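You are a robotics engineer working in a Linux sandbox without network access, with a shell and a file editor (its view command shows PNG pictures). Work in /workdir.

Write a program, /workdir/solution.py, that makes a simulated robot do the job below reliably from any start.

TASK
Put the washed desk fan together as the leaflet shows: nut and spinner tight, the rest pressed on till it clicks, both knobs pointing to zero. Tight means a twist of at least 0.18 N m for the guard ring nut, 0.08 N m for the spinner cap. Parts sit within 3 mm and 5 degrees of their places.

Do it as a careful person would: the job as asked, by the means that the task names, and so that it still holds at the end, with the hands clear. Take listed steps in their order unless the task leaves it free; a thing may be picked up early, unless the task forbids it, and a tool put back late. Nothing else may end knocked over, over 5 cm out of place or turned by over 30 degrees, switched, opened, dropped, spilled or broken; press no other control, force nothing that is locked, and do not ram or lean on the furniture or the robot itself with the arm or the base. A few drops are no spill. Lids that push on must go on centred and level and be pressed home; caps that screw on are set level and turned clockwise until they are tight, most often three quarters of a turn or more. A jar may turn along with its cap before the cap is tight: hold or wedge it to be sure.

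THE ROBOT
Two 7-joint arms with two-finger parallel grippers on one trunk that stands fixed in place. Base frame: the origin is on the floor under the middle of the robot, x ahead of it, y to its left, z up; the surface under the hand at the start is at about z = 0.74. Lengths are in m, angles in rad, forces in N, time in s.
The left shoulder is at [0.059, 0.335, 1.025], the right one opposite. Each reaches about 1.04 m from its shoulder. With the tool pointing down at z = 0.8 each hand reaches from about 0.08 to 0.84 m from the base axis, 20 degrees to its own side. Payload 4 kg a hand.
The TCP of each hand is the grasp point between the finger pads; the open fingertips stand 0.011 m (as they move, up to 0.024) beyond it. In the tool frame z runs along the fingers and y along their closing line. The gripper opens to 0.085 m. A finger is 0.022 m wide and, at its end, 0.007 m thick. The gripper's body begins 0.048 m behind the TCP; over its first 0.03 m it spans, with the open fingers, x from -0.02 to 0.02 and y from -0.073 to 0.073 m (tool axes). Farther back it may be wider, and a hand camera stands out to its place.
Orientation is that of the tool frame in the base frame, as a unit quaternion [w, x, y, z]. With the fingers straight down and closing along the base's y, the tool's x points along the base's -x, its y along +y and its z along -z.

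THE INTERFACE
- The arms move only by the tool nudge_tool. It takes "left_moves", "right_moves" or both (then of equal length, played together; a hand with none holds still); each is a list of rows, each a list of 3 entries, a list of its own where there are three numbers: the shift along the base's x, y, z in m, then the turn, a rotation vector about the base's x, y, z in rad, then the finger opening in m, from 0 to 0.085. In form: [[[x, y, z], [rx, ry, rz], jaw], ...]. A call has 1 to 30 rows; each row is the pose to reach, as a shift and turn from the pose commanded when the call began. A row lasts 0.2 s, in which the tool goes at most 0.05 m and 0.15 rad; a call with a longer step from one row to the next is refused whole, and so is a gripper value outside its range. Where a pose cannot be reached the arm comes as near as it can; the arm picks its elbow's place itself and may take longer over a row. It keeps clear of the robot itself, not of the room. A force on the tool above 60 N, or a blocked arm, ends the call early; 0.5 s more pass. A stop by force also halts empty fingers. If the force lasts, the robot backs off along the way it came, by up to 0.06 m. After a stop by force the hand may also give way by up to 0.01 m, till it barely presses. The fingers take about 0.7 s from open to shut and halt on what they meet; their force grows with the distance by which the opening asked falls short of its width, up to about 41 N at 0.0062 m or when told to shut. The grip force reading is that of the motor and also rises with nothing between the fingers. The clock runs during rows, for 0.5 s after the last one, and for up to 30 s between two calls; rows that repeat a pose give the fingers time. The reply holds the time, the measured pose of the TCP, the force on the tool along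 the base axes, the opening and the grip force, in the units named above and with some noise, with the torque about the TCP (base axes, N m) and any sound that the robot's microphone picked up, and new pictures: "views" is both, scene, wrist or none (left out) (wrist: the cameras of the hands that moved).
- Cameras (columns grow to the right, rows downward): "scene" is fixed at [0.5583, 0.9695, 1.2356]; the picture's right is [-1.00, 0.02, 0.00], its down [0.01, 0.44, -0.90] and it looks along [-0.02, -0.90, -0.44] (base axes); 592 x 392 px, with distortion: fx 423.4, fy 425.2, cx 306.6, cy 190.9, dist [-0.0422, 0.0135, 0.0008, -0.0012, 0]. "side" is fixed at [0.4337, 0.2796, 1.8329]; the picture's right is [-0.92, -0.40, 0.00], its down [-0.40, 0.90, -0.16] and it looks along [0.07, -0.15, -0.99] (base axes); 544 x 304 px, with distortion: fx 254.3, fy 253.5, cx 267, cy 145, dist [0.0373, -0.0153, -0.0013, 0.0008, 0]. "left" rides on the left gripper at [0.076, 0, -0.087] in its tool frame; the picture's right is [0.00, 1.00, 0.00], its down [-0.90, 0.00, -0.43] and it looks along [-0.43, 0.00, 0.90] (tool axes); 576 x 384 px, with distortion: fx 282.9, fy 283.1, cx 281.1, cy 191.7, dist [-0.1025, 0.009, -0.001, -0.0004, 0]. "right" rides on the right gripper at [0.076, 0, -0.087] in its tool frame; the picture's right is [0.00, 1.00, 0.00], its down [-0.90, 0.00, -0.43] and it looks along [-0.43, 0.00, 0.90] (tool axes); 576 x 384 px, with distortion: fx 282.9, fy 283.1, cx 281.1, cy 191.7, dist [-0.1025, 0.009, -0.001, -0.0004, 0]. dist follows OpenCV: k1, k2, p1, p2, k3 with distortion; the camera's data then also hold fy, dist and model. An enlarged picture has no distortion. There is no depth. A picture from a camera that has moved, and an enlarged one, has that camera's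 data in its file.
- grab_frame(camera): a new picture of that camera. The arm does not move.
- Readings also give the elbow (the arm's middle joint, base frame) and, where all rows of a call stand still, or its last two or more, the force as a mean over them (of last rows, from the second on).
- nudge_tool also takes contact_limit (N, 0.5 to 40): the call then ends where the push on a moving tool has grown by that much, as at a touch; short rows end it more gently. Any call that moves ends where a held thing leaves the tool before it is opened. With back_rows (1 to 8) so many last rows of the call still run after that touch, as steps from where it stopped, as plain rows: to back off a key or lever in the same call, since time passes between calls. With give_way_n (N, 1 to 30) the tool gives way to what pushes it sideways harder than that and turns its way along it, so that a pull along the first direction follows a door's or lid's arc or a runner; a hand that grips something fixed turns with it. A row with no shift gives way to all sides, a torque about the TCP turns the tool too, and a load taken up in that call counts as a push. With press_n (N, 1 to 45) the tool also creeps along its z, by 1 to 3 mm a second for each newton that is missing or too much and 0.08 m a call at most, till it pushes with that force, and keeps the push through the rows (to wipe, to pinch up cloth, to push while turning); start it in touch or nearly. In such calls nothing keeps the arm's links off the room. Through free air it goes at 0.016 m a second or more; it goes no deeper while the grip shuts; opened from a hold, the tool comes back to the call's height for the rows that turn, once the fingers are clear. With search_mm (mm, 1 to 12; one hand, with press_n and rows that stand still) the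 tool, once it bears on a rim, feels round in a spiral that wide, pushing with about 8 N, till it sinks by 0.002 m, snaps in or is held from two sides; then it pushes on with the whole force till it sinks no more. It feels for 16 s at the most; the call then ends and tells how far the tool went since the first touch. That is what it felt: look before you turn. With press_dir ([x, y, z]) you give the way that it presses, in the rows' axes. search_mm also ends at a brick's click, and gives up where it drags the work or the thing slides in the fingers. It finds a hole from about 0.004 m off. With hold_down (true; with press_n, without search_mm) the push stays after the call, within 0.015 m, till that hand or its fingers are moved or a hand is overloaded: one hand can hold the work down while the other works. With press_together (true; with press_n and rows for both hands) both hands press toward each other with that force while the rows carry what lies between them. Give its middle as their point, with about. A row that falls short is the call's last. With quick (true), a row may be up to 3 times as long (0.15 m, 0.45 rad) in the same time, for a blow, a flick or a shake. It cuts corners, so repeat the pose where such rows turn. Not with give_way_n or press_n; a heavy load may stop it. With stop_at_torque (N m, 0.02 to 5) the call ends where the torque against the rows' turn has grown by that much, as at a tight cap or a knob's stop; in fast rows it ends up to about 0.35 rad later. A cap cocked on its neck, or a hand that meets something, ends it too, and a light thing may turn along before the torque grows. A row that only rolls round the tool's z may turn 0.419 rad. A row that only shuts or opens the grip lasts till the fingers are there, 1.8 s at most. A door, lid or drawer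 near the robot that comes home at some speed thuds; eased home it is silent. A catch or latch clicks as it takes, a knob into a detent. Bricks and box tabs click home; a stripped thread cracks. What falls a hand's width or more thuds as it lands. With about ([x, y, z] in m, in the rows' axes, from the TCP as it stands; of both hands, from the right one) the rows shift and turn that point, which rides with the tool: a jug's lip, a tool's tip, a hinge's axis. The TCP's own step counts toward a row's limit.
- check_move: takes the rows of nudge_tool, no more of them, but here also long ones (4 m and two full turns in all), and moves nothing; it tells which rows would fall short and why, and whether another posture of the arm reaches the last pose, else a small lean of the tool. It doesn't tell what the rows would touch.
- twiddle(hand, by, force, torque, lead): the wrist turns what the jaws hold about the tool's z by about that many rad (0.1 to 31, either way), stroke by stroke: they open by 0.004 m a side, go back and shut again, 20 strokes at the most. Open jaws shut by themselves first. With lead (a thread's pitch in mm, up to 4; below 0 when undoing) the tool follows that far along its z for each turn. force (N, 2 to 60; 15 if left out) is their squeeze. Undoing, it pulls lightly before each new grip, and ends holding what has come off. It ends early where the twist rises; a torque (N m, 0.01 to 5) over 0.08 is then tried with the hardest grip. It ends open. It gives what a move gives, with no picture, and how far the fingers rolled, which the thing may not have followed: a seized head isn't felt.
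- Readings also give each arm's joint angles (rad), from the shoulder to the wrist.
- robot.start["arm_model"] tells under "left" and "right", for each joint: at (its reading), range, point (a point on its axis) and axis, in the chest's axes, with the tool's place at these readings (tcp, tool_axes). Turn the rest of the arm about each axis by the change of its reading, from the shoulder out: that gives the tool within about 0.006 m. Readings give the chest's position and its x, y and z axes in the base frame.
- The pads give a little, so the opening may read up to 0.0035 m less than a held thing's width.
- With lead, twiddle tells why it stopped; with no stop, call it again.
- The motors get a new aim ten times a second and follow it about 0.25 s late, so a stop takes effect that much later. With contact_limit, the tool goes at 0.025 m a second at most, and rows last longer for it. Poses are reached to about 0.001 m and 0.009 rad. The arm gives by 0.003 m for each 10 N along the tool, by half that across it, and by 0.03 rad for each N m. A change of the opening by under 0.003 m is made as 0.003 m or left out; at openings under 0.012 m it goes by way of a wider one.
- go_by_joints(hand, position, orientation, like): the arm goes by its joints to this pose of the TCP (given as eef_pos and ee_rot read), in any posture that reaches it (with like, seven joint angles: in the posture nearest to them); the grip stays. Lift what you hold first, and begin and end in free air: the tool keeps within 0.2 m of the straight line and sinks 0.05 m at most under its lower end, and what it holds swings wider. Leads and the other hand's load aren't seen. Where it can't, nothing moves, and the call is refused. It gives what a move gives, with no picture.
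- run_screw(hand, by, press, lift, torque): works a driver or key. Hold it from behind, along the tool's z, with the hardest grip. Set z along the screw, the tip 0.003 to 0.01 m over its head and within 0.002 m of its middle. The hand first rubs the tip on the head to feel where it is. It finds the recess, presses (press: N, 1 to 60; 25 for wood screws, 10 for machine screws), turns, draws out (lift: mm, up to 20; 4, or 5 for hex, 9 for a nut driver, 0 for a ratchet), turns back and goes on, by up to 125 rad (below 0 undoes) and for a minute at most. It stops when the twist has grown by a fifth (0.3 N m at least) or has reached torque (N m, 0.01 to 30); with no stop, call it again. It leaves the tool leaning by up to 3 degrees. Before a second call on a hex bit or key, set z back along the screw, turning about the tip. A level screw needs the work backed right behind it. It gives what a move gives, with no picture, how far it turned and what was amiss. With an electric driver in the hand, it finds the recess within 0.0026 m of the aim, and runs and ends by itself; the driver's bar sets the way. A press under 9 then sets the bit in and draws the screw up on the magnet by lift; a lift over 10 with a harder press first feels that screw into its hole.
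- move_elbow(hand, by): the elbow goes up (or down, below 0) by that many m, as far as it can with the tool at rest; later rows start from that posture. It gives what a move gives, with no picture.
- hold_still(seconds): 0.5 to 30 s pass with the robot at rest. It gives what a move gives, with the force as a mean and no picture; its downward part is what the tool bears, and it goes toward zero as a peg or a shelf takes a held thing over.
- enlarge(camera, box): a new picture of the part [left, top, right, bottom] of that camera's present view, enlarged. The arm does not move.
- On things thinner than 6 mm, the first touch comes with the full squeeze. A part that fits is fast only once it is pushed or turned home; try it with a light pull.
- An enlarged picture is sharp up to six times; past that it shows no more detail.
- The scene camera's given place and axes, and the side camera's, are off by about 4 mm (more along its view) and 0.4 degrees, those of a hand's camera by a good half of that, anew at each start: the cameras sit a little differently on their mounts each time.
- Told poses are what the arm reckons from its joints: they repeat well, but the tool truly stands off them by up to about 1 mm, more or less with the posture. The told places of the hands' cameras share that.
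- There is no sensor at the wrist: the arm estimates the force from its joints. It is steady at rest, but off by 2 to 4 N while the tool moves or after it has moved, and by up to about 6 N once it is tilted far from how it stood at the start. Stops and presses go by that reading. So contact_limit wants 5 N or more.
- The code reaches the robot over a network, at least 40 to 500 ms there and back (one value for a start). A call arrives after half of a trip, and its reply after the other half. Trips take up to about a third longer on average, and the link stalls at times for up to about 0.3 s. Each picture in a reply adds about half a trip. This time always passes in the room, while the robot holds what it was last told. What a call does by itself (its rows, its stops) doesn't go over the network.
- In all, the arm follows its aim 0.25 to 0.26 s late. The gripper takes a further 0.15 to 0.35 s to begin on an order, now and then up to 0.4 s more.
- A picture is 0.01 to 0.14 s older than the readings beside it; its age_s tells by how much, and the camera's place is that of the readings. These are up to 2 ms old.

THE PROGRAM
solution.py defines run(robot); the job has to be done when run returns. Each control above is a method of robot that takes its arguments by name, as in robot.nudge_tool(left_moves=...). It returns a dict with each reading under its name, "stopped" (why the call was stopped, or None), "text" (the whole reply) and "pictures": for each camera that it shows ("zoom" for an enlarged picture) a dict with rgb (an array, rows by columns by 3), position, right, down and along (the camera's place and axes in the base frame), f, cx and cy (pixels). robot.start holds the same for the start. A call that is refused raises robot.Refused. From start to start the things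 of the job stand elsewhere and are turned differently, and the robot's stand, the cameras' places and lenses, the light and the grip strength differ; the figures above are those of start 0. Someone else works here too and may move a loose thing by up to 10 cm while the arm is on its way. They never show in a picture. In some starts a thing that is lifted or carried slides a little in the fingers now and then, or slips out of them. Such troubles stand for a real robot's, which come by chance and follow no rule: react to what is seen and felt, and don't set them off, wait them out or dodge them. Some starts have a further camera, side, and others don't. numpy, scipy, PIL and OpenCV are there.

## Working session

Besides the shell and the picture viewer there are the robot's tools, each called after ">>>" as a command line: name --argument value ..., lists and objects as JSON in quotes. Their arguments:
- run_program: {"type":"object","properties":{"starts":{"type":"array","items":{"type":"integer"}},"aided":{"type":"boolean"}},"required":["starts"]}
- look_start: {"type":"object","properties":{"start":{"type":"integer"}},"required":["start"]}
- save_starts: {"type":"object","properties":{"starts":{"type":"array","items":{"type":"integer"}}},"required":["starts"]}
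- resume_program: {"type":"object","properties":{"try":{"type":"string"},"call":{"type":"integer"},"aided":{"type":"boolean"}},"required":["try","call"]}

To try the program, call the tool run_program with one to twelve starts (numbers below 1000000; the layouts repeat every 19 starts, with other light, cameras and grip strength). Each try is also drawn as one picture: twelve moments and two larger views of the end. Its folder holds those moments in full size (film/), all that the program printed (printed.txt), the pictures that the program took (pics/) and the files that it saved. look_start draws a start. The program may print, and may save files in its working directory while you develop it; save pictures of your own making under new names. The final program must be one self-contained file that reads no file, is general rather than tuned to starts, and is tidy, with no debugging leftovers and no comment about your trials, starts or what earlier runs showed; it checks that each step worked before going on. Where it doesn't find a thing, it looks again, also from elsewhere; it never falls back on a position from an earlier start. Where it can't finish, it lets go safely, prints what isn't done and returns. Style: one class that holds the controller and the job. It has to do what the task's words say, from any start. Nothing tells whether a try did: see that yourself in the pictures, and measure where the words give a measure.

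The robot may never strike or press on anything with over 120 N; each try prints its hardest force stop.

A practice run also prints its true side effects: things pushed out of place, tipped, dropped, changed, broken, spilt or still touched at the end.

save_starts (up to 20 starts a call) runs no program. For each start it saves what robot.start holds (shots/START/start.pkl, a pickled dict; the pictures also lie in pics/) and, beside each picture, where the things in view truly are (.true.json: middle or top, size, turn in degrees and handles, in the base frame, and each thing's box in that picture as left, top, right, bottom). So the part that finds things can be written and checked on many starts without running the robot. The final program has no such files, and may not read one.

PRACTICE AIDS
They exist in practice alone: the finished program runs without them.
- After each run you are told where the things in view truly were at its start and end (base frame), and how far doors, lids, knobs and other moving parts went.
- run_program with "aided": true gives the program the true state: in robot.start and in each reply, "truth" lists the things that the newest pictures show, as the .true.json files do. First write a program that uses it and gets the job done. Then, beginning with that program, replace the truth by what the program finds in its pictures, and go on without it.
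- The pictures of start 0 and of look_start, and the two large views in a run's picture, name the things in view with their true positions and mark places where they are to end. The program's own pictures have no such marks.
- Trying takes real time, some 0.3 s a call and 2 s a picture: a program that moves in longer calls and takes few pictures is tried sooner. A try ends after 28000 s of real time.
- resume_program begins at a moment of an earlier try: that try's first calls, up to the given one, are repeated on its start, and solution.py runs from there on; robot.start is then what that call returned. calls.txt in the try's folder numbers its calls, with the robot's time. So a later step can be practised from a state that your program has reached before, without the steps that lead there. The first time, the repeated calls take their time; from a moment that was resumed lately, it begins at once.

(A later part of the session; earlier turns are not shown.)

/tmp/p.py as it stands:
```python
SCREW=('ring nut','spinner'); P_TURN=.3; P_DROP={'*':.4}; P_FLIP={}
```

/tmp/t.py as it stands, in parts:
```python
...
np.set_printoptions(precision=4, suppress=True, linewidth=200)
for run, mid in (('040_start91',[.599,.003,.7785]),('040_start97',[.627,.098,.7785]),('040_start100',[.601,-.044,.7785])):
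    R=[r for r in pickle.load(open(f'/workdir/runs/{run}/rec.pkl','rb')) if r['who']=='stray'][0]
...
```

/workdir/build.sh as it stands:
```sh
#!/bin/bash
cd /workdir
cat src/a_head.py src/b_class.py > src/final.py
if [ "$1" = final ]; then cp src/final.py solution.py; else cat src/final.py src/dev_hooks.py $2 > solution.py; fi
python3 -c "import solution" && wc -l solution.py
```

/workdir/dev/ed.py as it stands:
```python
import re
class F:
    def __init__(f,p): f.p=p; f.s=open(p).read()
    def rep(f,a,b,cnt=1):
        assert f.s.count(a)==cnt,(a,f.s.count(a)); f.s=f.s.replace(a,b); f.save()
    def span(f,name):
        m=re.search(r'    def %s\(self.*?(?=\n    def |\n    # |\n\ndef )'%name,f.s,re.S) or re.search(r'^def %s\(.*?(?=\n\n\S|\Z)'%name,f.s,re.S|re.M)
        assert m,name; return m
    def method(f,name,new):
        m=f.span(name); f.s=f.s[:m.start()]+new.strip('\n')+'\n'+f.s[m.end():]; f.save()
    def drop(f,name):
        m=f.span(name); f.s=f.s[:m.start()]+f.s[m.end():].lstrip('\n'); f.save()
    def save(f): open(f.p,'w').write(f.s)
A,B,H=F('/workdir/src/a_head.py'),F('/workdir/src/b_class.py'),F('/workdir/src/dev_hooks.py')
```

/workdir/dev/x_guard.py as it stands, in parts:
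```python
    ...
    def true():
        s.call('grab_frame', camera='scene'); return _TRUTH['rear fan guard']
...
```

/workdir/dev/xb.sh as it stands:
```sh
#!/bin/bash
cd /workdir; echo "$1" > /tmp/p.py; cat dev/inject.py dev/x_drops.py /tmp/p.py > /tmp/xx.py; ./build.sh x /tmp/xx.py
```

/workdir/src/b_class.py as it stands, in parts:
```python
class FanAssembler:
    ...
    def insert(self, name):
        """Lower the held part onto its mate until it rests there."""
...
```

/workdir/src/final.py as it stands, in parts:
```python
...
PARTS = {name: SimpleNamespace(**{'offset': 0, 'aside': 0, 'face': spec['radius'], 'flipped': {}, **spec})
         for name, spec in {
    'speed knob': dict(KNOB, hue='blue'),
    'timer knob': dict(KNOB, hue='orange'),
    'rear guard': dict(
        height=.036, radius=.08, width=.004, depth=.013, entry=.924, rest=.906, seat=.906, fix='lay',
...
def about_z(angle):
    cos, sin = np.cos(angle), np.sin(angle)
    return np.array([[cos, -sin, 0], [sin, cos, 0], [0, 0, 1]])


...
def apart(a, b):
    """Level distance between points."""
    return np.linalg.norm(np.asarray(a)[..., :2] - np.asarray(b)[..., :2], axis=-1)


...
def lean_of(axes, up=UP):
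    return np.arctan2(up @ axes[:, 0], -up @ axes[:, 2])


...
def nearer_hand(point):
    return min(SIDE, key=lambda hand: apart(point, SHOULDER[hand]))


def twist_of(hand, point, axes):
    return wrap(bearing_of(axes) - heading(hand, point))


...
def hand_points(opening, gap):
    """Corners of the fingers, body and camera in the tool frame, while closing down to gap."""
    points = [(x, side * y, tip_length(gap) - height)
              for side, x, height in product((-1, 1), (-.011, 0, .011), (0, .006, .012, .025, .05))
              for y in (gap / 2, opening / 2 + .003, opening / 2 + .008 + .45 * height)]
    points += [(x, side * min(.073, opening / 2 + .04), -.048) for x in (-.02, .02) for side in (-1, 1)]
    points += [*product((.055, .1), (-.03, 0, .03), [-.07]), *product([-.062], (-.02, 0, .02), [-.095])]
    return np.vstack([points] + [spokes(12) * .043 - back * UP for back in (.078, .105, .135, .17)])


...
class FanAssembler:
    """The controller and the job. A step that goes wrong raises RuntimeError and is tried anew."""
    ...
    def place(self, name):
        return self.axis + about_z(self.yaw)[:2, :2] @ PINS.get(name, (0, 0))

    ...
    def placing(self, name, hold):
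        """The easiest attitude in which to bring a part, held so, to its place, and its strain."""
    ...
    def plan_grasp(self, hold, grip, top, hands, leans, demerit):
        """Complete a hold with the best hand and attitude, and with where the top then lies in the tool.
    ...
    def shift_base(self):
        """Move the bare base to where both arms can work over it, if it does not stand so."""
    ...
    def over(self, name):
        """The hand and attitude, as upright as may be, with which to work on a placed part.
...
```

>>> run_program --starts '[91,97,100,102,98]' --aided true

```text
start 91: the program ran to its end; ended at 3029 s after 1325 calls; force stops 0; side effects: none; picture: runs/041_start91/film.png
truly, at the start (base frame, m): desk fan base middle [0.711, 0.096, 0.835], turned 170.0 degrees; rear fan guard middle [0.689, 0.393, 0.762], turned -180.0 degrees; fan rotor middle [0.551, -0.124, 0.758], turned -163.0 degrees; speed knob middle [0.557, 0.46, 0.752], turned -102.0 degrees; timer knob middle [0.654, 0.253, 0.752], turned 154.0 degrees; guard ring nut middle [0.531, 0.362, 0.751], turned 26.0 degrees; spinner cap middle [0.516, -0.24, 0.752], turned -93.0 degrees; front fan guard middle [0.688, -0.209, 0.771], turned -93.0 degrees; hub cover middle [0.512, 0.289, 0.753], turned -90.0 degrees; fan drying tray middle [0.629, -0.175, 0.745], turned -93.0 degrees; fan drying tray middle [0.626, 0.359, 0.745], turned -90.0 degrees
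truly, at the end (base frame, m): desk fan base middle [0.633, 0.075, 0.835], turned 167.0 degrees; rear fan guard middle [0.627, 0.046, 0.888], turned 139.0 degrees; fan rotor middle [0.627, 0.046, 0.907], turned -140.0 degrees; speed knob middle [0.686, 0.129, 0.779], turned 167.0 degrees; timer knob middle [0.608, 0.146, 0.779], turned 167.0 degrees; guard ring nut middle [0.627, 0.046, 0.886], turned 47.0 degrees; spinner cap middle [0.627, 0.046, 0.931], turned -101.0 degrees; front fan guard middle [0.627, 0.046, 0.928], turned -64.0 degrees; hub cover middle [0.627, 0.046, 0.957], turned -130.0 degrees; fan drying tray middle [0.626, 0.359, 0.745], turned -90.0 degrees
Trouble: hid speed knob
Trouble: the fingers did not close on the speed knob
Trouble: hid timer knob
Trouble: the rear guard does not lie in the fingers as it should
Trouble: hid ring nut
Trouble: hid spinner
Trouble: hid hub cover
Trouble: the left arm does not reach where it should
The fan is assembled.

start 97: the program ran to its end; ended at 2350 s after 1081 calls; force stops 0; side effects: none; picture: runs/041_start97/film.png
truly, at the start (base frame, m): desk fan base middle [0.725, 0.142, 0.835], turned -111.0 degrees; rear fan guard middle [0.735, 0.466, 0.762], turned -178.0 degrees; fan rotor middle [0.583, -0.118, 0.758], turned -160.0 degrees; speed knob middle [0.608, 0.498, 0.752], turned -80.0 degrees; timer knob middle [0.614, 0.35, 0.752], turned -11.0 degrees; guard ring nut middle [0.75, 0.332, 0.751], turned -60.0 degrees; spinner cap middle [0.552, -0.27, 0.752], turned 116.0 degrees; front fan guard middle [0.724, -0.198, 0.771], turned -90.0 degrees; hub cover middle [0.539, 0.321, 0.753], turned 97.0 degrees; fan drying tray middle [0.663, -0.167, 0.745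], turned -90.0 degrees; fan drying tray middle [0.673, 0.431, 0.745], turned -88.0 degrees
truly, at the end (base frame, m): desk fan base middle [0.622, 0.077, 0.835], turned -114.0 degrees; rear fan guard middle [0.649, 0.065, 0.888], turned 142.0 degrees; fan rotor middle [0.649, 0.066, 0.907], turned -146.0 degrees; speed knob middle [0.58, 0.14, 0.779], turned -114.0 degrees; timer knob middle [0.547, 0.067, 0.779], turned -115.0 degrees; guard ring nut middle [0.649, 0.065, 0.886], turned -93.0 degrees; spinner cap middle [0.649, 0.065, 0.931], turned -137.0 degrees; front fan guard middle [0.649, 0.065, 0.928], turned -62.0 degrees; hub cover middle [0.649, 0.065, 0.957], turned -175.0 degrees; fan drying tray middle [0.673, 0.431, 0.745], turned -88.0 degrees
Trouble: the left hand was stopped: stopped in row 8 (left hand): the held thing left the tool; the
Trouble: hid speed knob
Trouble: hid timer knob
Trouble: hid ring nut
Trouble: hid spinner
Trouble: hid hub cover
Trouble: the right arm does not reach where it should
The fan is assembled.

start 100: the program ran to its end; ended at 492 s after 226 calls; force stops 0; side effects: none; picture: runs/041_start100/film.png
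truly, at the start (base frame, m): desk fan base middle [0.588, -0.043, 0.835], turned -84.0 degrees; rear fan guard middle [0.635, 0.313, 0.762], turned 180.0 degrees; fan rotor middle [0.496, -0.23, 0.758], turned -160.0 degrees; speed knob middle [0.503, 0.375, 0.752], turned -111.0 degrees; timer knob middle [0.671, 0.09, 0.748], turned 91.0 degrees; guard ring nut middle [0.554, 0.187, 0.751], turned -137.0 degrees; spinner cap middle [0.443, -0.389, 0.752], turned -174.0 degrees; front fan guard middle [0.638, -0.308, 0.771], turned -90.0 degrees; hub cover middle [0.457, 0.21, 0.753], turned -90.0 degrees; fan drying tray middle [0.572, 0.28, 0.745], turned -90.0 degrees; fan drying tray middle [0.577, -0.277, 0.745], turned -90.0 degrees
truly, at the end (base frame, m): desk fan base middle [0.588, -0.043, 0.835], turned -84.0 degrees; rear fan guard middle [0.635, 0.313, 0.762], turned 180.0 degrees; fan rotor middle [0.496, -0.23, 0.758], turned -160.0 degrees; speed knob middle [0.562, -0.034, 0.778], turned -173.0 degrees; timer knob middle [0.671, 0.09, 0.748], turned 91.0 degrees; guard ring nut middle [0.554, 0.187, 0.751], turned -137.0 degrees; spinner cap middle [0.443, -0.389, 0.752], turned -174.0 degrees; front fan guard middle [0.638, -0.308, 0.771], turned -90.0 degrees; hub cover middle [0.457, 0.21, 0.753], turned -90.0 degrees; green toddler t-shirt middle [0.6, 0.569, 0.762], its own corners (two of the hem, then the upper outer ends) [[0.645, 0.513, 0.756], [0.614, 0.516, 0.741], [0.628, 0.573, 0.741], [0.496, 0.516, 0.741]], the middle of its top edge [0.584, 0.604, 0.744], 23% lying open; fan drying tray middle [0.572, 0.28, 0.745], turned -90.0 degrees; fan drying tray middle [0.577, -0.277, 0.745], turned -90.0 degrees
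Trouble: hid speed knob
Trouble: the speed knob slipped out of the fingers
Trouble: the fingers met something beside the speed knob
Trouble: the fingers met something beside the speed knob
Giving up: too much.
Not done: speed knob, timer knob, rear guard, ring nut, rotor, spinner, front guard, hub cover.

start 102: the program ran to its end; ended at 3371 s after 1368 calls; force stops 0; side effects: none; picture: runs/041_start102/film.png
truly, at the start (base frame, m): desk fan base middle [0.646, -0.004, 0.835], turned 39.0 degrees; rear fan guard middle [0.637, 0.351, 0.762], turned 177.0 degrees; fan rotor middle [0.493, -0.255, 0.758], turned -156.0 degrees; speed knob middle [0.481, 0.396, 0.752], turned -151.0 degrees; timer knob middle [0.599, 0.212, 0.752], turned 151.0 degrees; guard ring nut middle [0.531, 0.219, 0.751], turned -89.0 degrees; spinner cap middle [0.471, -0.375, 0.752], turned -86.0 degrees; front fan guard middle [0.639, -0.325, 0.771], turned -86.0 degrees; hub cover middle [0.438, 0.291, 0.753], turned 93.0 degrees; fan drying tray middle [0.576, -0.298, 0.745], turned -86.0 degrees; fan drying tray middle [0.575, 0.294, 0.745], turned -89.0 degrees
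truly, at the end (base frame, m): desk fan base middle [0.586, 0.016, 0.835], turned 39.0 degrees; rear fan guard middle [0.567, 0.04, 0.888], turned 148.0 degrees; fan rotor middle [0.567, 0.039, 0.907], turned -128.0 degrees; speed knob middle [0.596, -0.058, 0.779], turned 39.0 degrees; timer knob middle [0.658, -0.008, 0.779], turned 39.0 degrees; guard ring nut middle [0.567, 0.04, 0.886], turned -136.0 degrees; spinner cap middle [0.567, 0.04, 0.931], turned -76.0 degrees; front fan guard middle [0.567, 0.04, 0.928], turned -58.0 degrees; hub cover middle [0.567, 0.04, 0.957], turned 67.0 degrees; green toddler t-shirt middle [0.6, 0.569, 0.762], its own corners (two of the hem, then the upper outer ends) [[0.645, 0.513, 0.756], [0.614, 0.516, 0.741], [0.628, 0.573, 0.741], [0.496, 0.516, 0.741]], the middle of its top edge [0.584, 0.604, 0.744], 23% lying open; fan drying tray middle [0.576, -0.298, 0.745], turned -86.0 degrees; fan drying tray middle [0.575, 0.294, 0.745], turned -89.0 degrees
Trouble: hid speed knob
Trouble: hid timer knob
Trouble: hid ring nut
Trouble: hid spinner
Trouble: the fingers did not close on the spinner
Trouble: hid hub cover
The fan is assembled.

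start 98: the program ran to its end; ended at 2842 s after 1227 calls; force stops 0; side effects: none; picture: runs/041_start98/film.png
truly, at the start (base frame, m): desk fan base middle [0.673, 0.01, 0.835], turned 103.0 degrees; rear fan guard middle [0.687, 0.293, 0.762], turned 179.0 degrees; fan rotor middle [0.545, -0.24, 0.758], turned -170.0 degrees; speed knob middle [0.491, 0.247, 0.752], turned 87.0 degrees; timer knob middle [0.687, 0.158, 0.752], turned 155.0 degrees; guard ring nut middle [0.577, 0.187, 0.751], turned -91.0 degrees; spinner cap middle [0.527, -0.387, 0.752], turned 139.0 degrees; front fan guard middle [0.671, -0.342, 0.771], turned -100.0 degrees; hub cover middle [0.507, 0.193, 0.753], turned -91.0 degrees; fan drying tray middle [0.616, -0.301, 0.745], turned -100.0 degrees; fan drying tray middle [0.623, 0.261, 0.745], turned -91.0 degrees
truly, at the end (base frame, m): desk fan base middle [0.596, 0.017, 0.835], turned 99.0 degrees; rear fan guard middle [0.566, 0.013, 0.888], turned 144.0 degrees; fan rotor middle [0.567, 0.013, 0.907], turned -139.0 degrees; speed knob middle [0.666, -0.012, 0.779], turned 98.0 degrees; timer knob middle [0.653, 0.067, 0.779], turned 99.0 degrees; guard ring nut middle [0.567, 0.013, 0.886], turned -47.0 degrees; spinner cap middle [0.567, 0.013, 0.931], turned -109.0 degrees; front fan guard middle [0.566, 0.013, 0.928], turned -71.0 degrees; hub cover middle [0.618, 0.045, 0.779], turned -85.0 degrees; green toddler t-shirt middle [0.65, 0.569, 0.762], its own corners (two of the hem, then the upper outer ends) [[0.695, 0.513, 0.756], [0.664, 0.516, 0.741], [0.678, 0.573, 0.741], [0.546, 0.516, 0.741]], the middle of its top edge [0.634, 0.604, 0.744], 23% lying open; fan drying tray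 middle [0.616, -0.301, 0.745], turned -100.0 degrees; fan drying tray middle [0.623, 0.261, 0.745], turned -91.0 degrees
Trouble: hid speed knob
Trouble: hid timer knob
Trouble: hid ring nut
Trouble: hid spinner
Trouble: hid hub cover
Trouble: the hub cover is nowhere to be seen
Trouble: the hub cover is nowhere to be seen
Trouble: the hub cover is nowhere to be seen
Giving up: too much.
Not done: hub cover.
```

```bash
cd /workdir && for r in 041_start100; do echo == $r; grep -nE 'INJECT|FOUND|plan lean|!!|STOP' runs/$r/log.txt | sed -E 's/([0-9]\.[0-9]{3})[0-9]+/\1/g; s/  +/ /g' | cut -c1-170 | tail -16; done; echo == 98; grep -nE 'INJECT|pose\[|!!' runs/041_start98/log.txt | sed -E 's/([0-9]\.[0-9]{3})[0-9]+/\1/g; s/  +/ /g' | cut -c1-170 | tail -12; for r in 041_start91 041_start97; do echo == $r; grep -B7 -A1 'does not reach' runs/$r/log.txt | sed -E 's/([0-9]\.[0-9]{3})[0-9]+/\1/g; s/  +/ /g' | cut -c1-150; done; ./dev/xb.sh "P_DROP={'*':.7};P_FLIP={};P_TURN=0;SCREW=()"
```

```text
== 041_start100
90: 143.8 #87 plan lean 0.60 twist 1.47 top [-0.001 -0. 0.014]
103: 177.2 #99 INJECT under speed knob [-0.015 -0.035] lean 1.05
140: 277.9 #141 FOUND speed knob [ 0.589 -0.025 0.778 ] tilt 1 r 0.033 TRUE [0.589, -0.025, 0.778] 0
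143: 277.9 #141 plan lean 1.05 twist 0.90 top [-0.001 0. 0.014]
153: 310.7 #151 . left [ 0.512 -0.050 0.835] F [-0.9, -3.1, -1.3] Tz 0.6 gap 0.0 q [-0.2 1.6 1.5 1.2 -2.6] STOP stopped in row 5 (left hand): the held thing left the tool
154: 310.7 #151 !! fetch RuntimeError('the speed knob slipped out of the fingers')
175: 359.1 #173 FOUND speed knob [ 0.562 -0.034 0.777] tilt 0 r 0.057 TRUE [0.562, -0.034, 0.778] 0
178: 359.1 #173 plan lean 0.15 twist -0.85 top [ 0.001 -0. 0.012]
185: 382.1 #180 . right [ 0.560 -0.033 0.830] F [-0.6, 0.8, 1.4] Tz -0.11 gap 0.04 q [-0.4 1.4 0.5 0.9 -1.3] {'contact_limit': 10} STOP stopped in row 2 (right hand): the
186: 382.1 #180 !! fetch RuntimeError('the fingers met something beside the speed knob')
217: 459.2 #214 FOUND speed knob [ 0.562 -0.034 0.778] tilt 0 r 0.057 TRUE [0.562, -0.034, 0.778] 0
220: 459.2 #214 plan lean 0.15 twist -0.43 top [0.001 0. 0.012]
227: 482.1 #221 . right [ 0.560 -0.034 0.830] F [-1.3, 1.0, 1.2] Tz -0.07 gap 0.04 q [-0.4 1.5 0.5 0.8 -0.8] {'contact_limit': 10} STOP stopped in row 2 (right hand): the
228: 482.1 #221 !! fetch RuntimeError('the fingers met something beside the speed knob')
== 98
1176:2384.9 #1069 pose[123] guess [0.63 0.046 0.754] -> [0.620 0.044 0.767] tilt 11 share 0.38 [0.48 0.51 0.15] TRUE [0.618, 0.045, 0.779] 0
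1177:2384.9 #1069 !! recover RuntimeError('the hub cover is nowhere to be seen')
1205:2460.7 #1101 pose[126] guess [0.62 0.034 0.754] -> [0.621 0.044 0.767] tilt 19 share 0.42 [0.51 0.49 0.27] TRUE [0.618, 0.045, 0.779] 0
1214:2500.3 #1112 pose[127] guess [0.616 0.054 0.78 ] -> [0.621 0.047 0.776] tilt 42 share 0.42 [0.31 0.51 0.43] TRUE [0.618, 0.045, 0.779] 0
1219:2527.3 #1119 pose[128] guess [0.61 0.08 0.805] -> [0.619 0.063 0.815] tilt 35 share 0.35 [0.45 0.27 0.33] TRUE [0.618, 0.045, 0.779] 0
1235:2572.3 #1136 !! recover RuntimeError('the hub cover is nowhere to be seen')
1262:2638.3 #1167 pose[132] guess [0.616 0.056 0.78 ] -> [0.622 0.047 0.774] tilt 43 share 0.44 [0.44 0.45 0.41] TRUE [0.618, 0.045, 0.779] 0
1272:2680.5 #1179 pose[133] guess [0.62 0.034 0.754] -> [0.622 0.043 0.766] tilt 22 share 0.42 [0.34 0.48 0.45] TRUE [0.618, 0.045, 0.779] 0
1276:2706.6 #1185 pose[134] guess [0.612 0.08 0.805] -> [0.619 0.062 0.815] tilt 35 share 0.39 [0.48 0.3 0.41] TRUE [0.618, 0.045, 0.779] 0
1299:2778.2 #1212 pose[136] guess [0.63 0.046 0.754] -> [0.619 0.047 0.766] tilt 14 share 0.39 [0.47 0.49 0.2 ] TRUE [0.618, 0.045, 0.779] 0
1308:2818.3 #1223 pose[137] guess [0.604 0.066 0.805] -> [0.615 0.055 0.799 ] tilt 92 share 0.38 [0.41 0.35 0.38] TRUE [0.618, 0.045, 0.779] 0
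1309:2818.3 #1223 !! recover RuntimeError('the hub cover is nowhere to be seen')
== 041_start91
2657.3 #1175 plan lean -0.85 twist -1.65 top [0.004 0. 0.015 ]
2676.4 #1176 . left [0.582 0.057 1.008] F [-0.1, 0.5, 0.3] Tz -0.05 gap 0.059 q [ 0.4 0.9 -0.2 1.6 -2. ] 
2679.8 #1177 . left [ 0.553 -0.001 1.007] F [1.3, 0.0, 0.5] Tz 0.02 gap 0.059 q [-0.2 0.3 0. 2. -0.6] 
2680.7 #1178 . left [ 0.550 -0.001 1.007 ] F [0.9, -0.2, 0.2] Tz -0.04 gap 0.059 q [-0. 0.3 -0.1 2. -0.5] 
2681.5 #1179 . left [ 0.548 -0.002 1.005] F [0.7, -0.6, 0.3] Tz 0.01 gap 0.059 q [-0.1 0.3 -0. 2. -0.5] 
2682.4 #1180 . left [ 0.547 -0.002 1.002] F [1.1, 0.2, 0.6] Tz 0.15 gap 0.059 q [-0.1 0.3 -0. 2. -0.5] 
2683.2 #1181 . left [ 0.543 -0.003 0.998] F [2.3, 0.2, -0.2] Tz 0.12 gap 0.059 q [-0.1 0.3 0. 2. -0.4] 
2683.2 #1181 !! fetch RuntimeError('the left arm does not reach where it should')
2683.2 #1181 > recover
== 041_start97
2172.7 #989 . right [0.485 0.121 1.120] F [-1.2, -0.4, -1.5] Tz 0.32 gap 0.047 q [-0.1 0.4 1. 2. 1.5] 
2173.7 #990 . right [0.485 0.116 1.119] F [-1.3, -0.2, -0.9] Tz 0.41 gap 0.047 q [0.3 0.2 0.6 2. 1.6] 
2174.5 #991 . right [0.485 0.115 1.120] F [-1.4, 1.1, -0.5] Tz 0.25 gap 0.047 q [0.3 0.2 0.6 2.1 1.6] 
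2175.3 #992 . right [0.486 0.114 1.119] F [-1.0, 0.8, -0.3] Tz 0.22 gap 0.047 q [0.5 0.2 0.5 2. 1.6] 
2176.2 #993 . right [0.485 0.114 1.120] F [-0.9, -0.3, -1.2] Tz 0.28 gap 0.047 q [0.5 0.2 0.5 2.1 1.6] 
2177.0 #994 . right [0.485 0.114 1.120] F [-0.7, -0.3, -1.3] Tz 0.27 gap 0.047 q [0.5 0.2 0.5 2.1 1.6] 
2177.8 #995 . right [0.485 0.112 1.120] F [-0.3, -0.4, -2.2] Tz 0.32 gap 0.047 q [0.7 0.2 0.3 2.1 1.6] 
2177.8 #995 !! hand_over RuntimeError('the right arm does not reach where it should')
2177.8 #995 > recover
1643 solution.py
```

```bash
cd /workdir && python3 - <<'E'
import sys; sys.path.insert(0,'dev')
from ed import *
A.rep("""    points += [*product((.055, .1), (-.03, 0, .03), [-.07]), *product([-.062], (-.02, 0, .02), [-.095])]
""","""    points += product(np.linspace(.055, .1, 4), np.linspace(-.03, .03, 5), [-.07])
    points += product([-.062], (-.02, 0, .02), [-.095])
""")
E
./dev/xb.sh "P_DROP={'*':.7};P_FLIP={};P_TURN=0;SCREW=()"; sed -i "s/('040_start100',\[.601,-.044,.7785\])/('041_start100',[.562,-.034,.7785])/; s/,('040_start97',\[.627,.098,.7785\])//" /tmp/t.py; python3 /tmp/t.py
```

```text
1644 solution.py
040_start91 local [0.0168 0.0425]
   left 0 [-0.003  -0.003   0.5464 -1.7044]
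   left 0.15 [-0.0034 -0.0025  0.4661  1.2278]
   left 0.3 [-0.0055 -0.      0.4178 -2.1233]
   left 0.42 [-0.0069 -0.0027  0.4176 -2.1233]
   left -0.3 [0.0072 0.0442 0.7779 1.3325]
   left -0.6 [0.0041 0.0758 1.0856 1.2278]
   left 0.75 [ 0.0031  0.0918  0.7352 -2.0186]
   left -0.85 [0.0033 0.0964 0.9414 1.123 ]
   left 1.05 [ 0.0034  0.0737  0.4905 -2.1233]
   right 0 [-0.003  -0.003   0.211  -1.7044]
   right 0.15 [-0.006  -0.0031  0.0857 -2.1233]
   right 0.3 [-0.0055 -0.      0.0861 -2.1233]
   right 0.42 [-0.0069 -0.0027  0.0861 -2.1233]
   right -0.3 [0.0063 0.0442 2.6258 1.4372]
   right -0.6 [0.0061 0.0738 2.6226 1.4372]
   right 0.75 [ 0.0083  0.0902  0.255  -1.7044]
   right -0.85 [0.0087 0.0964 2.2629 1.5419]
   right 1.05 [ 0.009   0.0814  0.2697 -1.7044]
041_start100 local [-0.0122 -0.0562]
   left 0 [ 0.0012  0.0014  1.169  -1.1584]
   left 0.15 [-0.0038 -0.0038  0.4095  2.1927]
   left 0.3 [-0.0032 -0.0032  0.411   2.1927]
   left 0.42 [-0.0054 -0.0036  0.0637  0.6219]
   left -0.3 [ 0.0151  0.0522  2.5294 -1.5773]
   left -0.6 [ 0.0135  0.0857  2.526  -1.5773]
   left 0.75 [0.0156 0.1    0.2297 1.4596]
   left -0.85 [ 0.0145  0.0964  2.5153 -1.5773]
   left 1.05 [0.0159 0.0737 0.5324 1.3549]
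   right 0 [-0.0027 -0.0022  0.0287  2.0879]
   right 0.15 [-0.0038 -0.0038  0.0604  2.1927]
   right 0.3 [-0.0032 -0.0032  0.0607  2.1927]
   right 0.42 [-0.0054 -0.0036  0.414   0.6219]
   right -0.3 [ 0.0174  0.0544  2.8427 -1.7867]
   right -0.6 [ 0.0166  0.0877  2.8395 -1.7867]
   right 0.75 [0.0156 0.1    0.1991 1.4596]
   right -0.85 [ 0.0146  0.0964  2.8293 -1.7867]
   right 1.05 [0.0159 0.0737 0.252  1.3549]
```

```bash
cd /workdir && cat > dev/plan_cmp.py <<'E'
import sys,json,glob,time,importlib.util; import numpy as np
from multiprocessing import Pool
def load(p,n):
    sp=importlib.util.spec_from_file_location(n,p); m=importlib.util.module_from_spec(sp); sp.loader.exec_module(m); return m
MS=[load('dev/final_v2.py','a'),load('src/final.py','b')]
NAMES={'rear guard':'rear fan guard','ring nut':'guard ring nut','rotor':'fan rotor','spinner':'spinner cap','front guard':'front fan guard'}
def truth(k):
    T={}
    for f in glob.glob('shots/%d/pics/*.true.json'%k):
        t=json.load(open(f))
        for x in (t['things'] if isinstance(t,dict) else t): T[x['name']+('' if 'tray' not in x['name'] else 'LR'[x['centre'][1]<.05])]=x
    return T
class R: start={'left_eef_pos':[.4,.4,1.1],'right_eef_pos':[.4,-.4,1.1]}
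class Stop(Exception): pass
def one(k):
  outs=[]
  for i,m in enumerate(MS):
    T=truth(k); s=m.FanAssembler(R); b=T['desk fan base']; s.yaw=np.radians(b['yaw']); s.axis=np.array(b['centre'][:2])+m.about_z(s.yaw)[:2,1]*.03; s.fan_known=True
    s.trays=[(np.array(T[n]['centre'][:2]),np.radians(T[n]['yaw']+90)) for n in T if 'tray' in n]
    for n in m.PARTS: s.sightings[n][:]=np.exp(-m.apart(m.GRID,T[NAMES.get(n,n)]['centre'])*100)
    def tt(h):
        f=sys._getframe(1).f_locals; s.axis=f['goal']; raise Stop
    s.take_turn=tt
    try: s.shift_base()
    except Stop: pass
    out=[]
    for n,p in m.PARTS.items():
        t=T[NAMES.get(n,n)]; top=np.r_[t['centre'][:2],t['foot_top_z'][1]]; h=m.nearer_hand(top); ptr=np.radians(t['yaw']+90)
        dem=lambda hold: min(s.placing(n,hold)[0],12)
        hold=s.plan_grasp(m.SimpleNamespace(name=n,pointer=ptr),p,top,[h],(*m.LEANS,-.15),dem) if i else s.plan_grasp(m.SimpleNamespace(name=n,hand=h,pointer=ptr),p,top,(*m.LEANS,-.15),dem)
        c,ax=s.placing(n,hold); o='%s %s l%.2f t%.1f c%.1f x%.1f'%(n[:7],h[0],m.lean_of(hold.level),m.twist_of(h,top,hold.level),c,abs(hold.top[0])*1e3)
        s.placed.append(n)
        if p.fix!='lay':
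            hh,aa=s.over(n); o+=' (%s l%.2f t%.1f)'%(hh[0],m.lean_of(aa),m.twist_of(hh,s.place(n),aa))
        out.append(o)
    outs.append(out)
  return '\n'.join('%2d %-52s -> %s'%(k,a,b[7:]) for a,b in zip(*outs) if a!=b)
if __name__=='__main__':
    for r in Pool(4).map(one,range(19)):
        if r: print(r)
E
time python3 dev/plan_cmp.py
```

```text
 1 speed k l l0.30 t1.4 c0.2 x1.9 (l l0.15 t0.8)        ->  l l0.00 t-2.0 c2.4 x0.0 (l l0.15 t0.8)
 1 timer k l l0.00 t1.4 c0.9 x0.0 (l l0.15 t0.2)        ->  l l0.00 t1.4 c0.9 x0.0 (l l0.15 t0.3)
 2 speed k l l0.00 t-1.3 c2.6 x0.0 (l l0.15 t-1.3)      ->  l l0.00 t1.8 c2.5 x0.0 (l l0.15 t-1.3)
 2 timer k l l0.00 t-0.9 c2.0 x0.0 (r l0.15 t0.3)       ->  l l0.00 t-0.9 c1.9 x0.0 (r l0.15 t0.3)
 2 front g r l0.30 t-0.1 c0.0 x1.3 (l l0.00 t0.0)       ->  r l0.30 t-0.1 c0.0 x2.6 (l l0.00 t0.0)
 4 timer k l l0.00 t1.1 c0.9 x0.0 (r l0.15 t0.6)        ->  l l0.00 t1.1 c0.9 x0.0 (r l0.15 t0.7)
 4 front g r l0.30 t-0.1 c0.0 x1.3 (l l0.00 t0.0)       ->  r l0.30 t-0.1 c0.0 x2.6 (l l0.00 t0.0)
 5 timer k l l0.00 t1.1 c0.9 x0.0 (r l0.15 t0.9)        ->  l l0.00 t1.1 c0.9 x0.0 (r l0.15 t1.0)
 8 speed k l l0.00 t0.9 c2.3 x0.0 (l l0.15 t-0.9)       ->  l l0.00 t0.2 c2.7 x0.0 (l l0.15 t-0.9)
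 8 timer k l l0.00 t-2.1 c0.9 x0.0 (r l0.15 t0.5)       ->  l l0.00 t-2.0 c1.0 x0.0 (r l0.15 t0.6)
 9 speed k l l0.00 t-0.8 c2.1 x0.0 (l l0.15 t-0.2)      ->  l l0.00 t-0.8 c2.5 x0.0 (l l0.15 t-0.2)
 9 timer k l l0.00 t1.6 c2.0 x0.0 (r l0.15 t1.2)        ->  l l0.00 t1.6 c1.8 x0.0 (r l0.15 t1.2)
10 speed k l l0.00 t2.4 c1.0 x0.0 (r l0.15 t1.3)        ->  l l0.00 t2.4 c0.8 x0.0 (r l0.15 t1.3)
12 speed k l l0.00 t-1.3 c2.7 x0.0 (l l0.15 t-1.2)      ->  l l0.00 t-1.3 c2.7 x0.0 (l l0.15 t-1.3)
13 speed k l l0.00 t-1.8 c2.1 x0.0 (l l0.15 t-0.7)      ->  l l0.00 t-1.8 c2.4 x0.0 (l l0.15 t-0.7)
14 speed k l l0.00 t0.0 c0.6 x0.0 (r l0.15 t1.3)        ->  l l0.00 t0.0 c0.6 x0.0 (r l0.15 t1.2)
14 timer k l l0.00 t0.0 c0.4 x0.0 (l l0.15 t-1.6)       ->  l l0.00 t0.0 c0.4 x0.0 (l l0.15 t-1.5)
15 speed k l l0.00 t1.6 c1.6 x0.0 (l l0.15 t-0.2)       ->  l l0.00 t1.6 c1.3 x0.0 (l l0.15 t-0.2)
16 ring nu l l-0.15 t0.9 c0.0 x0.8 (r l0.00 t0.0)       ->  l l-0.15 t1.1 c0.0 x0.8 (r l0.00 t0.0)
17 timer k l l0.00 t0.2 c3.2 x0.0 (r l0.15 t0.9)        ->  l l0.00 t0.3 c3.6 x0.0 (r l0.15 t0.9)
18 speed k l l0.00 t-1.1 c2.2 x0.0 (l l0.15 t-1.2)      ->  l l0.00 t-1.1 c2.3 x0.0 (l l0.15 t-1.2)
18 timer k l l0.00 t-0.3 c2.7 x0.0 (r l0.15 t0.3)       ->  l l0.00 t-0.2 c2.8 x0.0 (r l0.15 t0.4)
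real	0m12.177s
user	0m22.495s
sys	0m0.419s
```

>>> run_program --starts '[1,2,4,8,16]' --aided true

```text
start 1: the program ran to its end; ended at 3118 s after 1225 calls; force stops 0; side effects: none; picture: runs/042_start1/film.png
truly, at the start (base frame, m): desk fan base middle [0.543, 0.161, 0.835], turned -168.0 degrees; rear fan guard middle [0.585, 0.463, 0.762], turned 180.0 degrees; fan rotor middle [0.443, -0.09, 0.758], turned -156.0 degrees; speed knob middle [0.467, 0.539, 0.752], turned -16.0 degrees; timer knob middle [0.425, 0.357, 0.752], turned -171.0 degrees; guard ring nut middle [0.553, 0.333, 0.751], turned -89.0 degrees; spinner cap middle [0.417, -0.229, 0.752], turned 51.0 degrees; front fan guard middle [0.589, -0.157, 0.771], turned -86.0 degrees; hub cover middle [0.389, 0.515, 0.753], turned 94.0 degrees; fan drying tray middle [0.522, 0.43, 0.745], turned -90.0 degrees; fan drying tray middle [0.526, -0.131, 0.745], turned -86.0 degrees; desk fan leaflet middle [0.866, 0.241, 0.873], turned -91.0 degrees; green toddler t-shirt middle [0.55, 0.719, 0.762], its own corners (two of the hem, then the upper outer ends) [[0.596, 0.663, 0.756], [0.564, 0.666, 0.741], [0.579, 0.723, 0.741], [0.446, 0.666, 0.741]], the middle of its top edge [0.534, 0.754, 0.744], 23% lying open
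truly, at the end (base frame, m): desk fan base middle [0.543, 0.161, 0.835], turned -168.0 degrees; rear fan guard middle [0.549, 0.132, 0.888], turned -148.0 degrees; fan rotor middle [0.549, 0.132, 0.907], turned -10.0 degrees; speed knob middle [0.569, 0.232, 0.779], turned -169.0 degrees; timer knob middle [0.491, 0.216, 0.779], turned -168.0 degrees; guard ring nut middle [0.549, 0.132, 0.886], turned 170.0 degrees; spinner cap middle [0.549, 0.132, 0.931], turned -141.0 degrees; front fan guard middle [0.549, 0.132, 0.928], turned -50.0 degrees; hub cover middle [0.549, 0.132, 0.957], turned 35.0 degrees; fan drying tray middle [0.522, 0.43, 0.745], turned -90.0 degrees; green toddler t-shirt middle [0.55, 0.719, 0.762], its own corners (two of the hem, then the upper outer ends) [[0.596, 0.663, 0.756], [0.564, 0.666, 0.741], [0.579, 0.723, 0.741], [0.446, 0.666, 0.741]], the middle of its top edge [0.534, 0.754, 0.744], 23% lying open
Trouble: the speed knob slipped out of the fingers.
Trouble: the fingers did not close on the speed knob.
Trouble: the rear guard slipped out of the fingers.
Trouble: the rotor slipped out of the fingers.
Trouble: the spinner slipped out of the fingers.
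Trouble: the front guard slipped out of the fingers.
Trouble: the front guard slipped out of the fingers.
Trouble: the hub cover slipped out of the fingers.
The fan is assembled.

start 2: the program ran to its end; ended at 1489 s after 721 calls; force stops 0; side effects: none; picture: runs/042_start2/film.png
truly, at the start (base frame, m): desk fan base middle [0.725, 0.142, 0.835], turned -111.0 degrees; rear fan guard middle [0.735, 0.466, 0.762], turned -178.0 degrees; fan rotor middle [0.583, -0.118, 0.758], turned -160.0 degrees; speed knob middle [0.608, 0.498, 0.752], turned -80.0 degrees; timer knob middle [0.614, 0.35, 0.752], turned -11.0 degrees; guard ring nut middle [0.75, 0.332, 0.751], turned -60.0 degrees; spinner cap middle [0.552, -0.27, 0.752], turned 116.0 degrees; front fan guard middle [0.724, -0.198, 0.771], turned -90.0 degrees; hub cover middle [0.539, 0.321, 0.753], turned 97.0 degrees; fan drying tray middle [0.673, 0.431, 0.745], turned -88.0 degrees; fan drying tray middle [0.663, -0.167, 0.745], turned -90.0 degrees
truly, at the end (base frame, m): desk fan base middle [0.631, 0.074, 0.835], turned -107.0 degrees; rear fan guard middle [0.659, 0.065, 0.888], turned 144.0 degrees; fan rotor middle [0.66, 0.065, 0.907], turned -131.0 degrees; speed knob middle [0.581, 0.13, 0.779], turned -107.0 degrees; timer knob middle [0.558, 0.054, 0.779], turned -107.0 degrees; guard ring nut middle [0.66, 0.065, 0.886], turned -90.0 degrees; spinner cap middle [0.66, 0.065, 0.931], turned 71.0 degrees; front fan guard middle [0.659, 0.065, 0.928], turned -70.0 degrees; hub cover middle [0.659, 0.065, 0.957], turned 1.0 degrees; fan drying tray middle [0.673, 0.431, 0.745], turned -88.0 degrees
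Trouble: the left hand was stopped: stopped in row 3 (left hand): the held thing left the tool; the commanded pose is now the measured one.
Trouble: the timer knob slipped out of the fingers.
Trouble: the rotor slipped out of the fingers.
Trouble: the hub cover slipped out of the fingers.
The fan is assembled.

start 4: the program ran to its end; ended at 1796 s after 833 calls; force stops 0; side effects: none; picture: runs/042_start4/film.png
truly, at the start (base frame, m): desk fan base middle [0.604, 0.082, 0.835], turned -89.0 degrees; rear fan guard middle [0.633, 0.421, 0.762], turned -178.0 degrees; fan rotor middle [0.503, -0.154, 0.758], turned -162.0 degrees; speed knob middle [0.438, 0.372, 0.752], turned -2.0 degrees; timer knob middle [0.548, 0.215, 0.748], turned 87.0 degrees; guard ring nut middle [0.529, 0.31, 0.751], turned -88.0 degrees; spinner cap middle [0.473, -0.313, 0.752], turned -108.0 degrees; front fan guard middle [0.642, -0.237, 0.771], turned -92.0 degrees; hub cover middle [0.509, 0.484, 0.753], turned 105.0 degrees; fan drying tray middle [0.582, -0.204, 0.745], turned -92.0 degrees; fan drying tray middle [0.572, 0.386, 0.745], turned -88.0 degrees
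truly, at the end (base frame, m): desk fan base middle [0.604, 0.081, 0.835], turned -89.0 degrees; rear fan guard middle [0.634, 0.081, 0.888], turned -117.0 degrees; fan rotor middle [0.62, 0.38, 0.758], turned -119.0 degrees; speed knob middle [0.539, 0.12, 0.779], turned -88.0 degrees; timer knob middle [0.541, 0.04, 0.779], turned -89.0 degrees; guard ring nut middle [0.634, 0.082, 0.886], turned -102.0 degrees; spinner cap middle [0.637, 0.04, 0.888], turned 179.0 degrees; front fan guard middle [0.642, -0.237, 0.771], turned -92.0 degrees; hub cover middle [0.509, 0.484, 0.753], turned 105.0 degrees; fan drying tray middle [0.572, 0.386, 0.745], turned -88.0 degrees; green toddler t-shirt middle [0.6, 0.669, 0.762], its own corners (two of the hem, then the upper outer ends) [[0.645, 0.613, 0.756], [0.614, 0.616, 0.741], [0.629, 0.673, 0.741], [0.496, 0.616, 0.741]], the middle of its top edge [0.584, 0.704, 0.744], 23% lying open; fan drying tray middle [0.582, -0.204, 0.745], turned -92.0 degrees
Trouble: the fingers did not close on the timer knob.
Trouble: the rear guard slipped out of the fingers.
Trouble: the rotor slipped out of the fingers.
Trouble: the spinner slipped out of the fingers.
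Trouble: the spinner is nowhere to be seen.
Trouble: the fingers did not close on the spinner.
Trouble: the fingers did not close on the spinner.
Trouble: the fingers did not close on the spinner.
Trouble: the fingers did not close on the spinner.
Trouble: the fingers did not close on the spinner.
Giving up: too much went wrong.
Not done: rotor, spinner, front guard, hub cover.

start 8: the program ran to its end; ended at 3206 s after 1208 calls; force stops 0; side effects: dfan front on the floor; dfan front was dropped, not set down; picture: runs/042_start8/film.png
truly, at the start (base frame, m): desk fan base middle [0.541, 0.031, 0.835], turned -94.0 degrees; rear fan guard middle [0.558, 0.387, 0.762], turned 91.0 degrees; fan rotor middle [0.455, -0.18, 0.758], turned -163.0 degrees; speed knob middle [0.41, 0.406, 0.752], turned 47.0 degrees; timer knob middle [0.509, 0.278, 0.752], turned -85.0 degrees; guard ring nut middle [0.593, 0.243, 0.751], turned 11.0 degrees; spinner cap middle [0.418, -0.296, 0.752], turned -93.0 degrees; front fan guard middle [0.591, -0.267, 0.771], turned -93.0 degrees; hub cover middle [0.414, 0.231, 0.753], turned 87.0 degrees; fan drying tray middle [0.532, -0.232, 0.745], turned -93.0 degrees; fan drying tray middle [0.522, 0.33, 0.745], turned -90.0 degrees
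truly, at the end (base frame, m): desk fan base middle [0.542, 0.031, 0.835], turned -94.0 degrees; rear fan guard middle [0.572, 0.029, 0.888], turned 49.0 degrees; fan rotor middle [0.572, 0.028, 0.907], turned -174.0 degrees; speed knob middle [0.481, 0.076, 0.779], turned -95.0 degrees; timer knob middle [0.475, -0.004, 0.779], turned -96.0 degrees; guard ring nut middle [0.571, 0.029, 0.886], turned 18.0 degrees; spinner cap middle [0.571, 0.029, 0.931], turned 137.0 degrees; front fan guard middle [-0.103, -0.38, 0.027], turned -36.0 degrees; hub cover middle [0.414, 0.231, 0.753], turned 87.0 degrees; fan drying tray middle [0.522, 0.33, 0.745], turned -90.0 degrees; green toddler t-shirt middle [0.55, 0.619, 0.762], its own corners (two of the hem, then the upper outer ends) [[0.595, 0.563, 0.756], [0.564, 0.566, 0.741], [0.579, 0.623, 0.741], [0.446, 0.566, 0.741]], the middle of its top edge [0.534, 0.654, 0.744], 23% lying open; fan drying tray middle [0.532, -0.232, 0.745], turned -93.0 degrees
Trouble: the fingers did not close on the ring nut.
Trouble: the rotor slipped out of the fingers.
Trouble: the spinner slipped out of the fingers.
Trouble: the front guard slipped out of the fingers.
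Trouble: the front guard slipped out of the fingers.
Trouble: the front guard is nowhere to be seen.
Trouble: the front guard is nowhere to be seen.
Trouble: the front guard is nowhere to be seen.
Trouble: the front guard is nowhere to be seen.
Trouble: the front guard is nowhere to be seen.
Giving up: too much went wrong.
Not done: front guard, hub cover.

start 16: the program ran to its end; ended at 2421 s after 1012 calls; force stops 0; side effects: none; picture: runs/042_start16/film.png
truly, at the start (base frame, m): desk fan base middle [0.542, 0.13, 0.835], turned 91.0 degrees; rear fan guard middle [0.533, 0.472, 0.762], turned -176.0 degrees; fan rotor middle [0.379, -0.11, 0.758], turned -156.0 degrees; speed knob middle [0.338, 0.469, 0.752], turned -164.0 degrees; timer knob middle [0.507, 0.336, 0.752], turned 135.0 degrees; guard ring nut middle [0.487, 0.258, 0.747], turned -109.0 degrees; spinner cap middle [0.516, -0.065, 0.752], turned -35.0 degrees; front fan guard middle [0.525, -0.18, 0.771], turned -86.0 degrees; hub cover middle [0.362, 0.384, 0.753], turned 88.0 degrees; fan drying tray middle [0.472, 0.434, 0.745], turned -86.0 degrees; fan drying tray middle [0.462, -0.153, 0.745], turned -86.0 degrees; green toddler t-shirt middle [0.5, 0.719, 0.762], its own corners (two of the hem, then the upper outer ends) [[0.546, 0.663, 0.756], [0.514, 0.666, 0.741], [0.529, 0.723, 0.741], [0.396, 0.666, 0.741]], the middle of its top edge [0.484, 0.754, 0.744], 23% lying open; desk fan leaflet middle [0.826, 0.238, 0.873], turned -109.0 degrees
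truly, at the end (base frame, m): desk fan base middle [0.542, 0.13, 0.835], turned 91.0 degrees; rear fan guard middle [0.512, 0.13, 0.888], turned 136.0 degrees; fan rotor middle [0.512, 0.13, 0.907], turned -135.0 degrees; speed knob middle [0.607, 0.091, 0.779], turned 91.0 degrees; timer knob middle [0.606, 0.171, 0.779], turned 92.0 degrees; guard ring nut middle [0.512, 0.13, 0.886], turned 161.0 degrees; spinner cap middle [0.512, 0.13, 0.931], turned 30.0 degrees; front fan guard middle [0.512, 0.13, 0.928], turned -58.0 degrees; hub cover middle [0.512, 0.13, 0.957], turned 55.0 degrees; fan drying tray middle [0.472, 0.434, 0.745], turned -86.0 degrees; green toddler t-shirt middle [0.5, 0.719, 0.762], its own corners (two of the hem, then the upper outer ends) [[0.546, 0.663, 0.756], [0.514, 0.666, 0.741], [0.529, 0.723, 0.741], [0.396, 0.666, 0.741]], the middle of its top edge [0.484, 0.754, 0.744], 23% lying open
Trouble: the speed knob slipped out of the fingers.
Trouble: the timer knob slipped out of the fingers.
Trouble: the rear guard slipped out of the fingers.
Trouble: the rotor slipped out of the fingers.
Trouble: the spinner slipped out of the fingers.
Trouble: the spinner slipped out of the fingers.
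Trouble: the hub cover slipped out of the fingers.
The fan is assembled.
```

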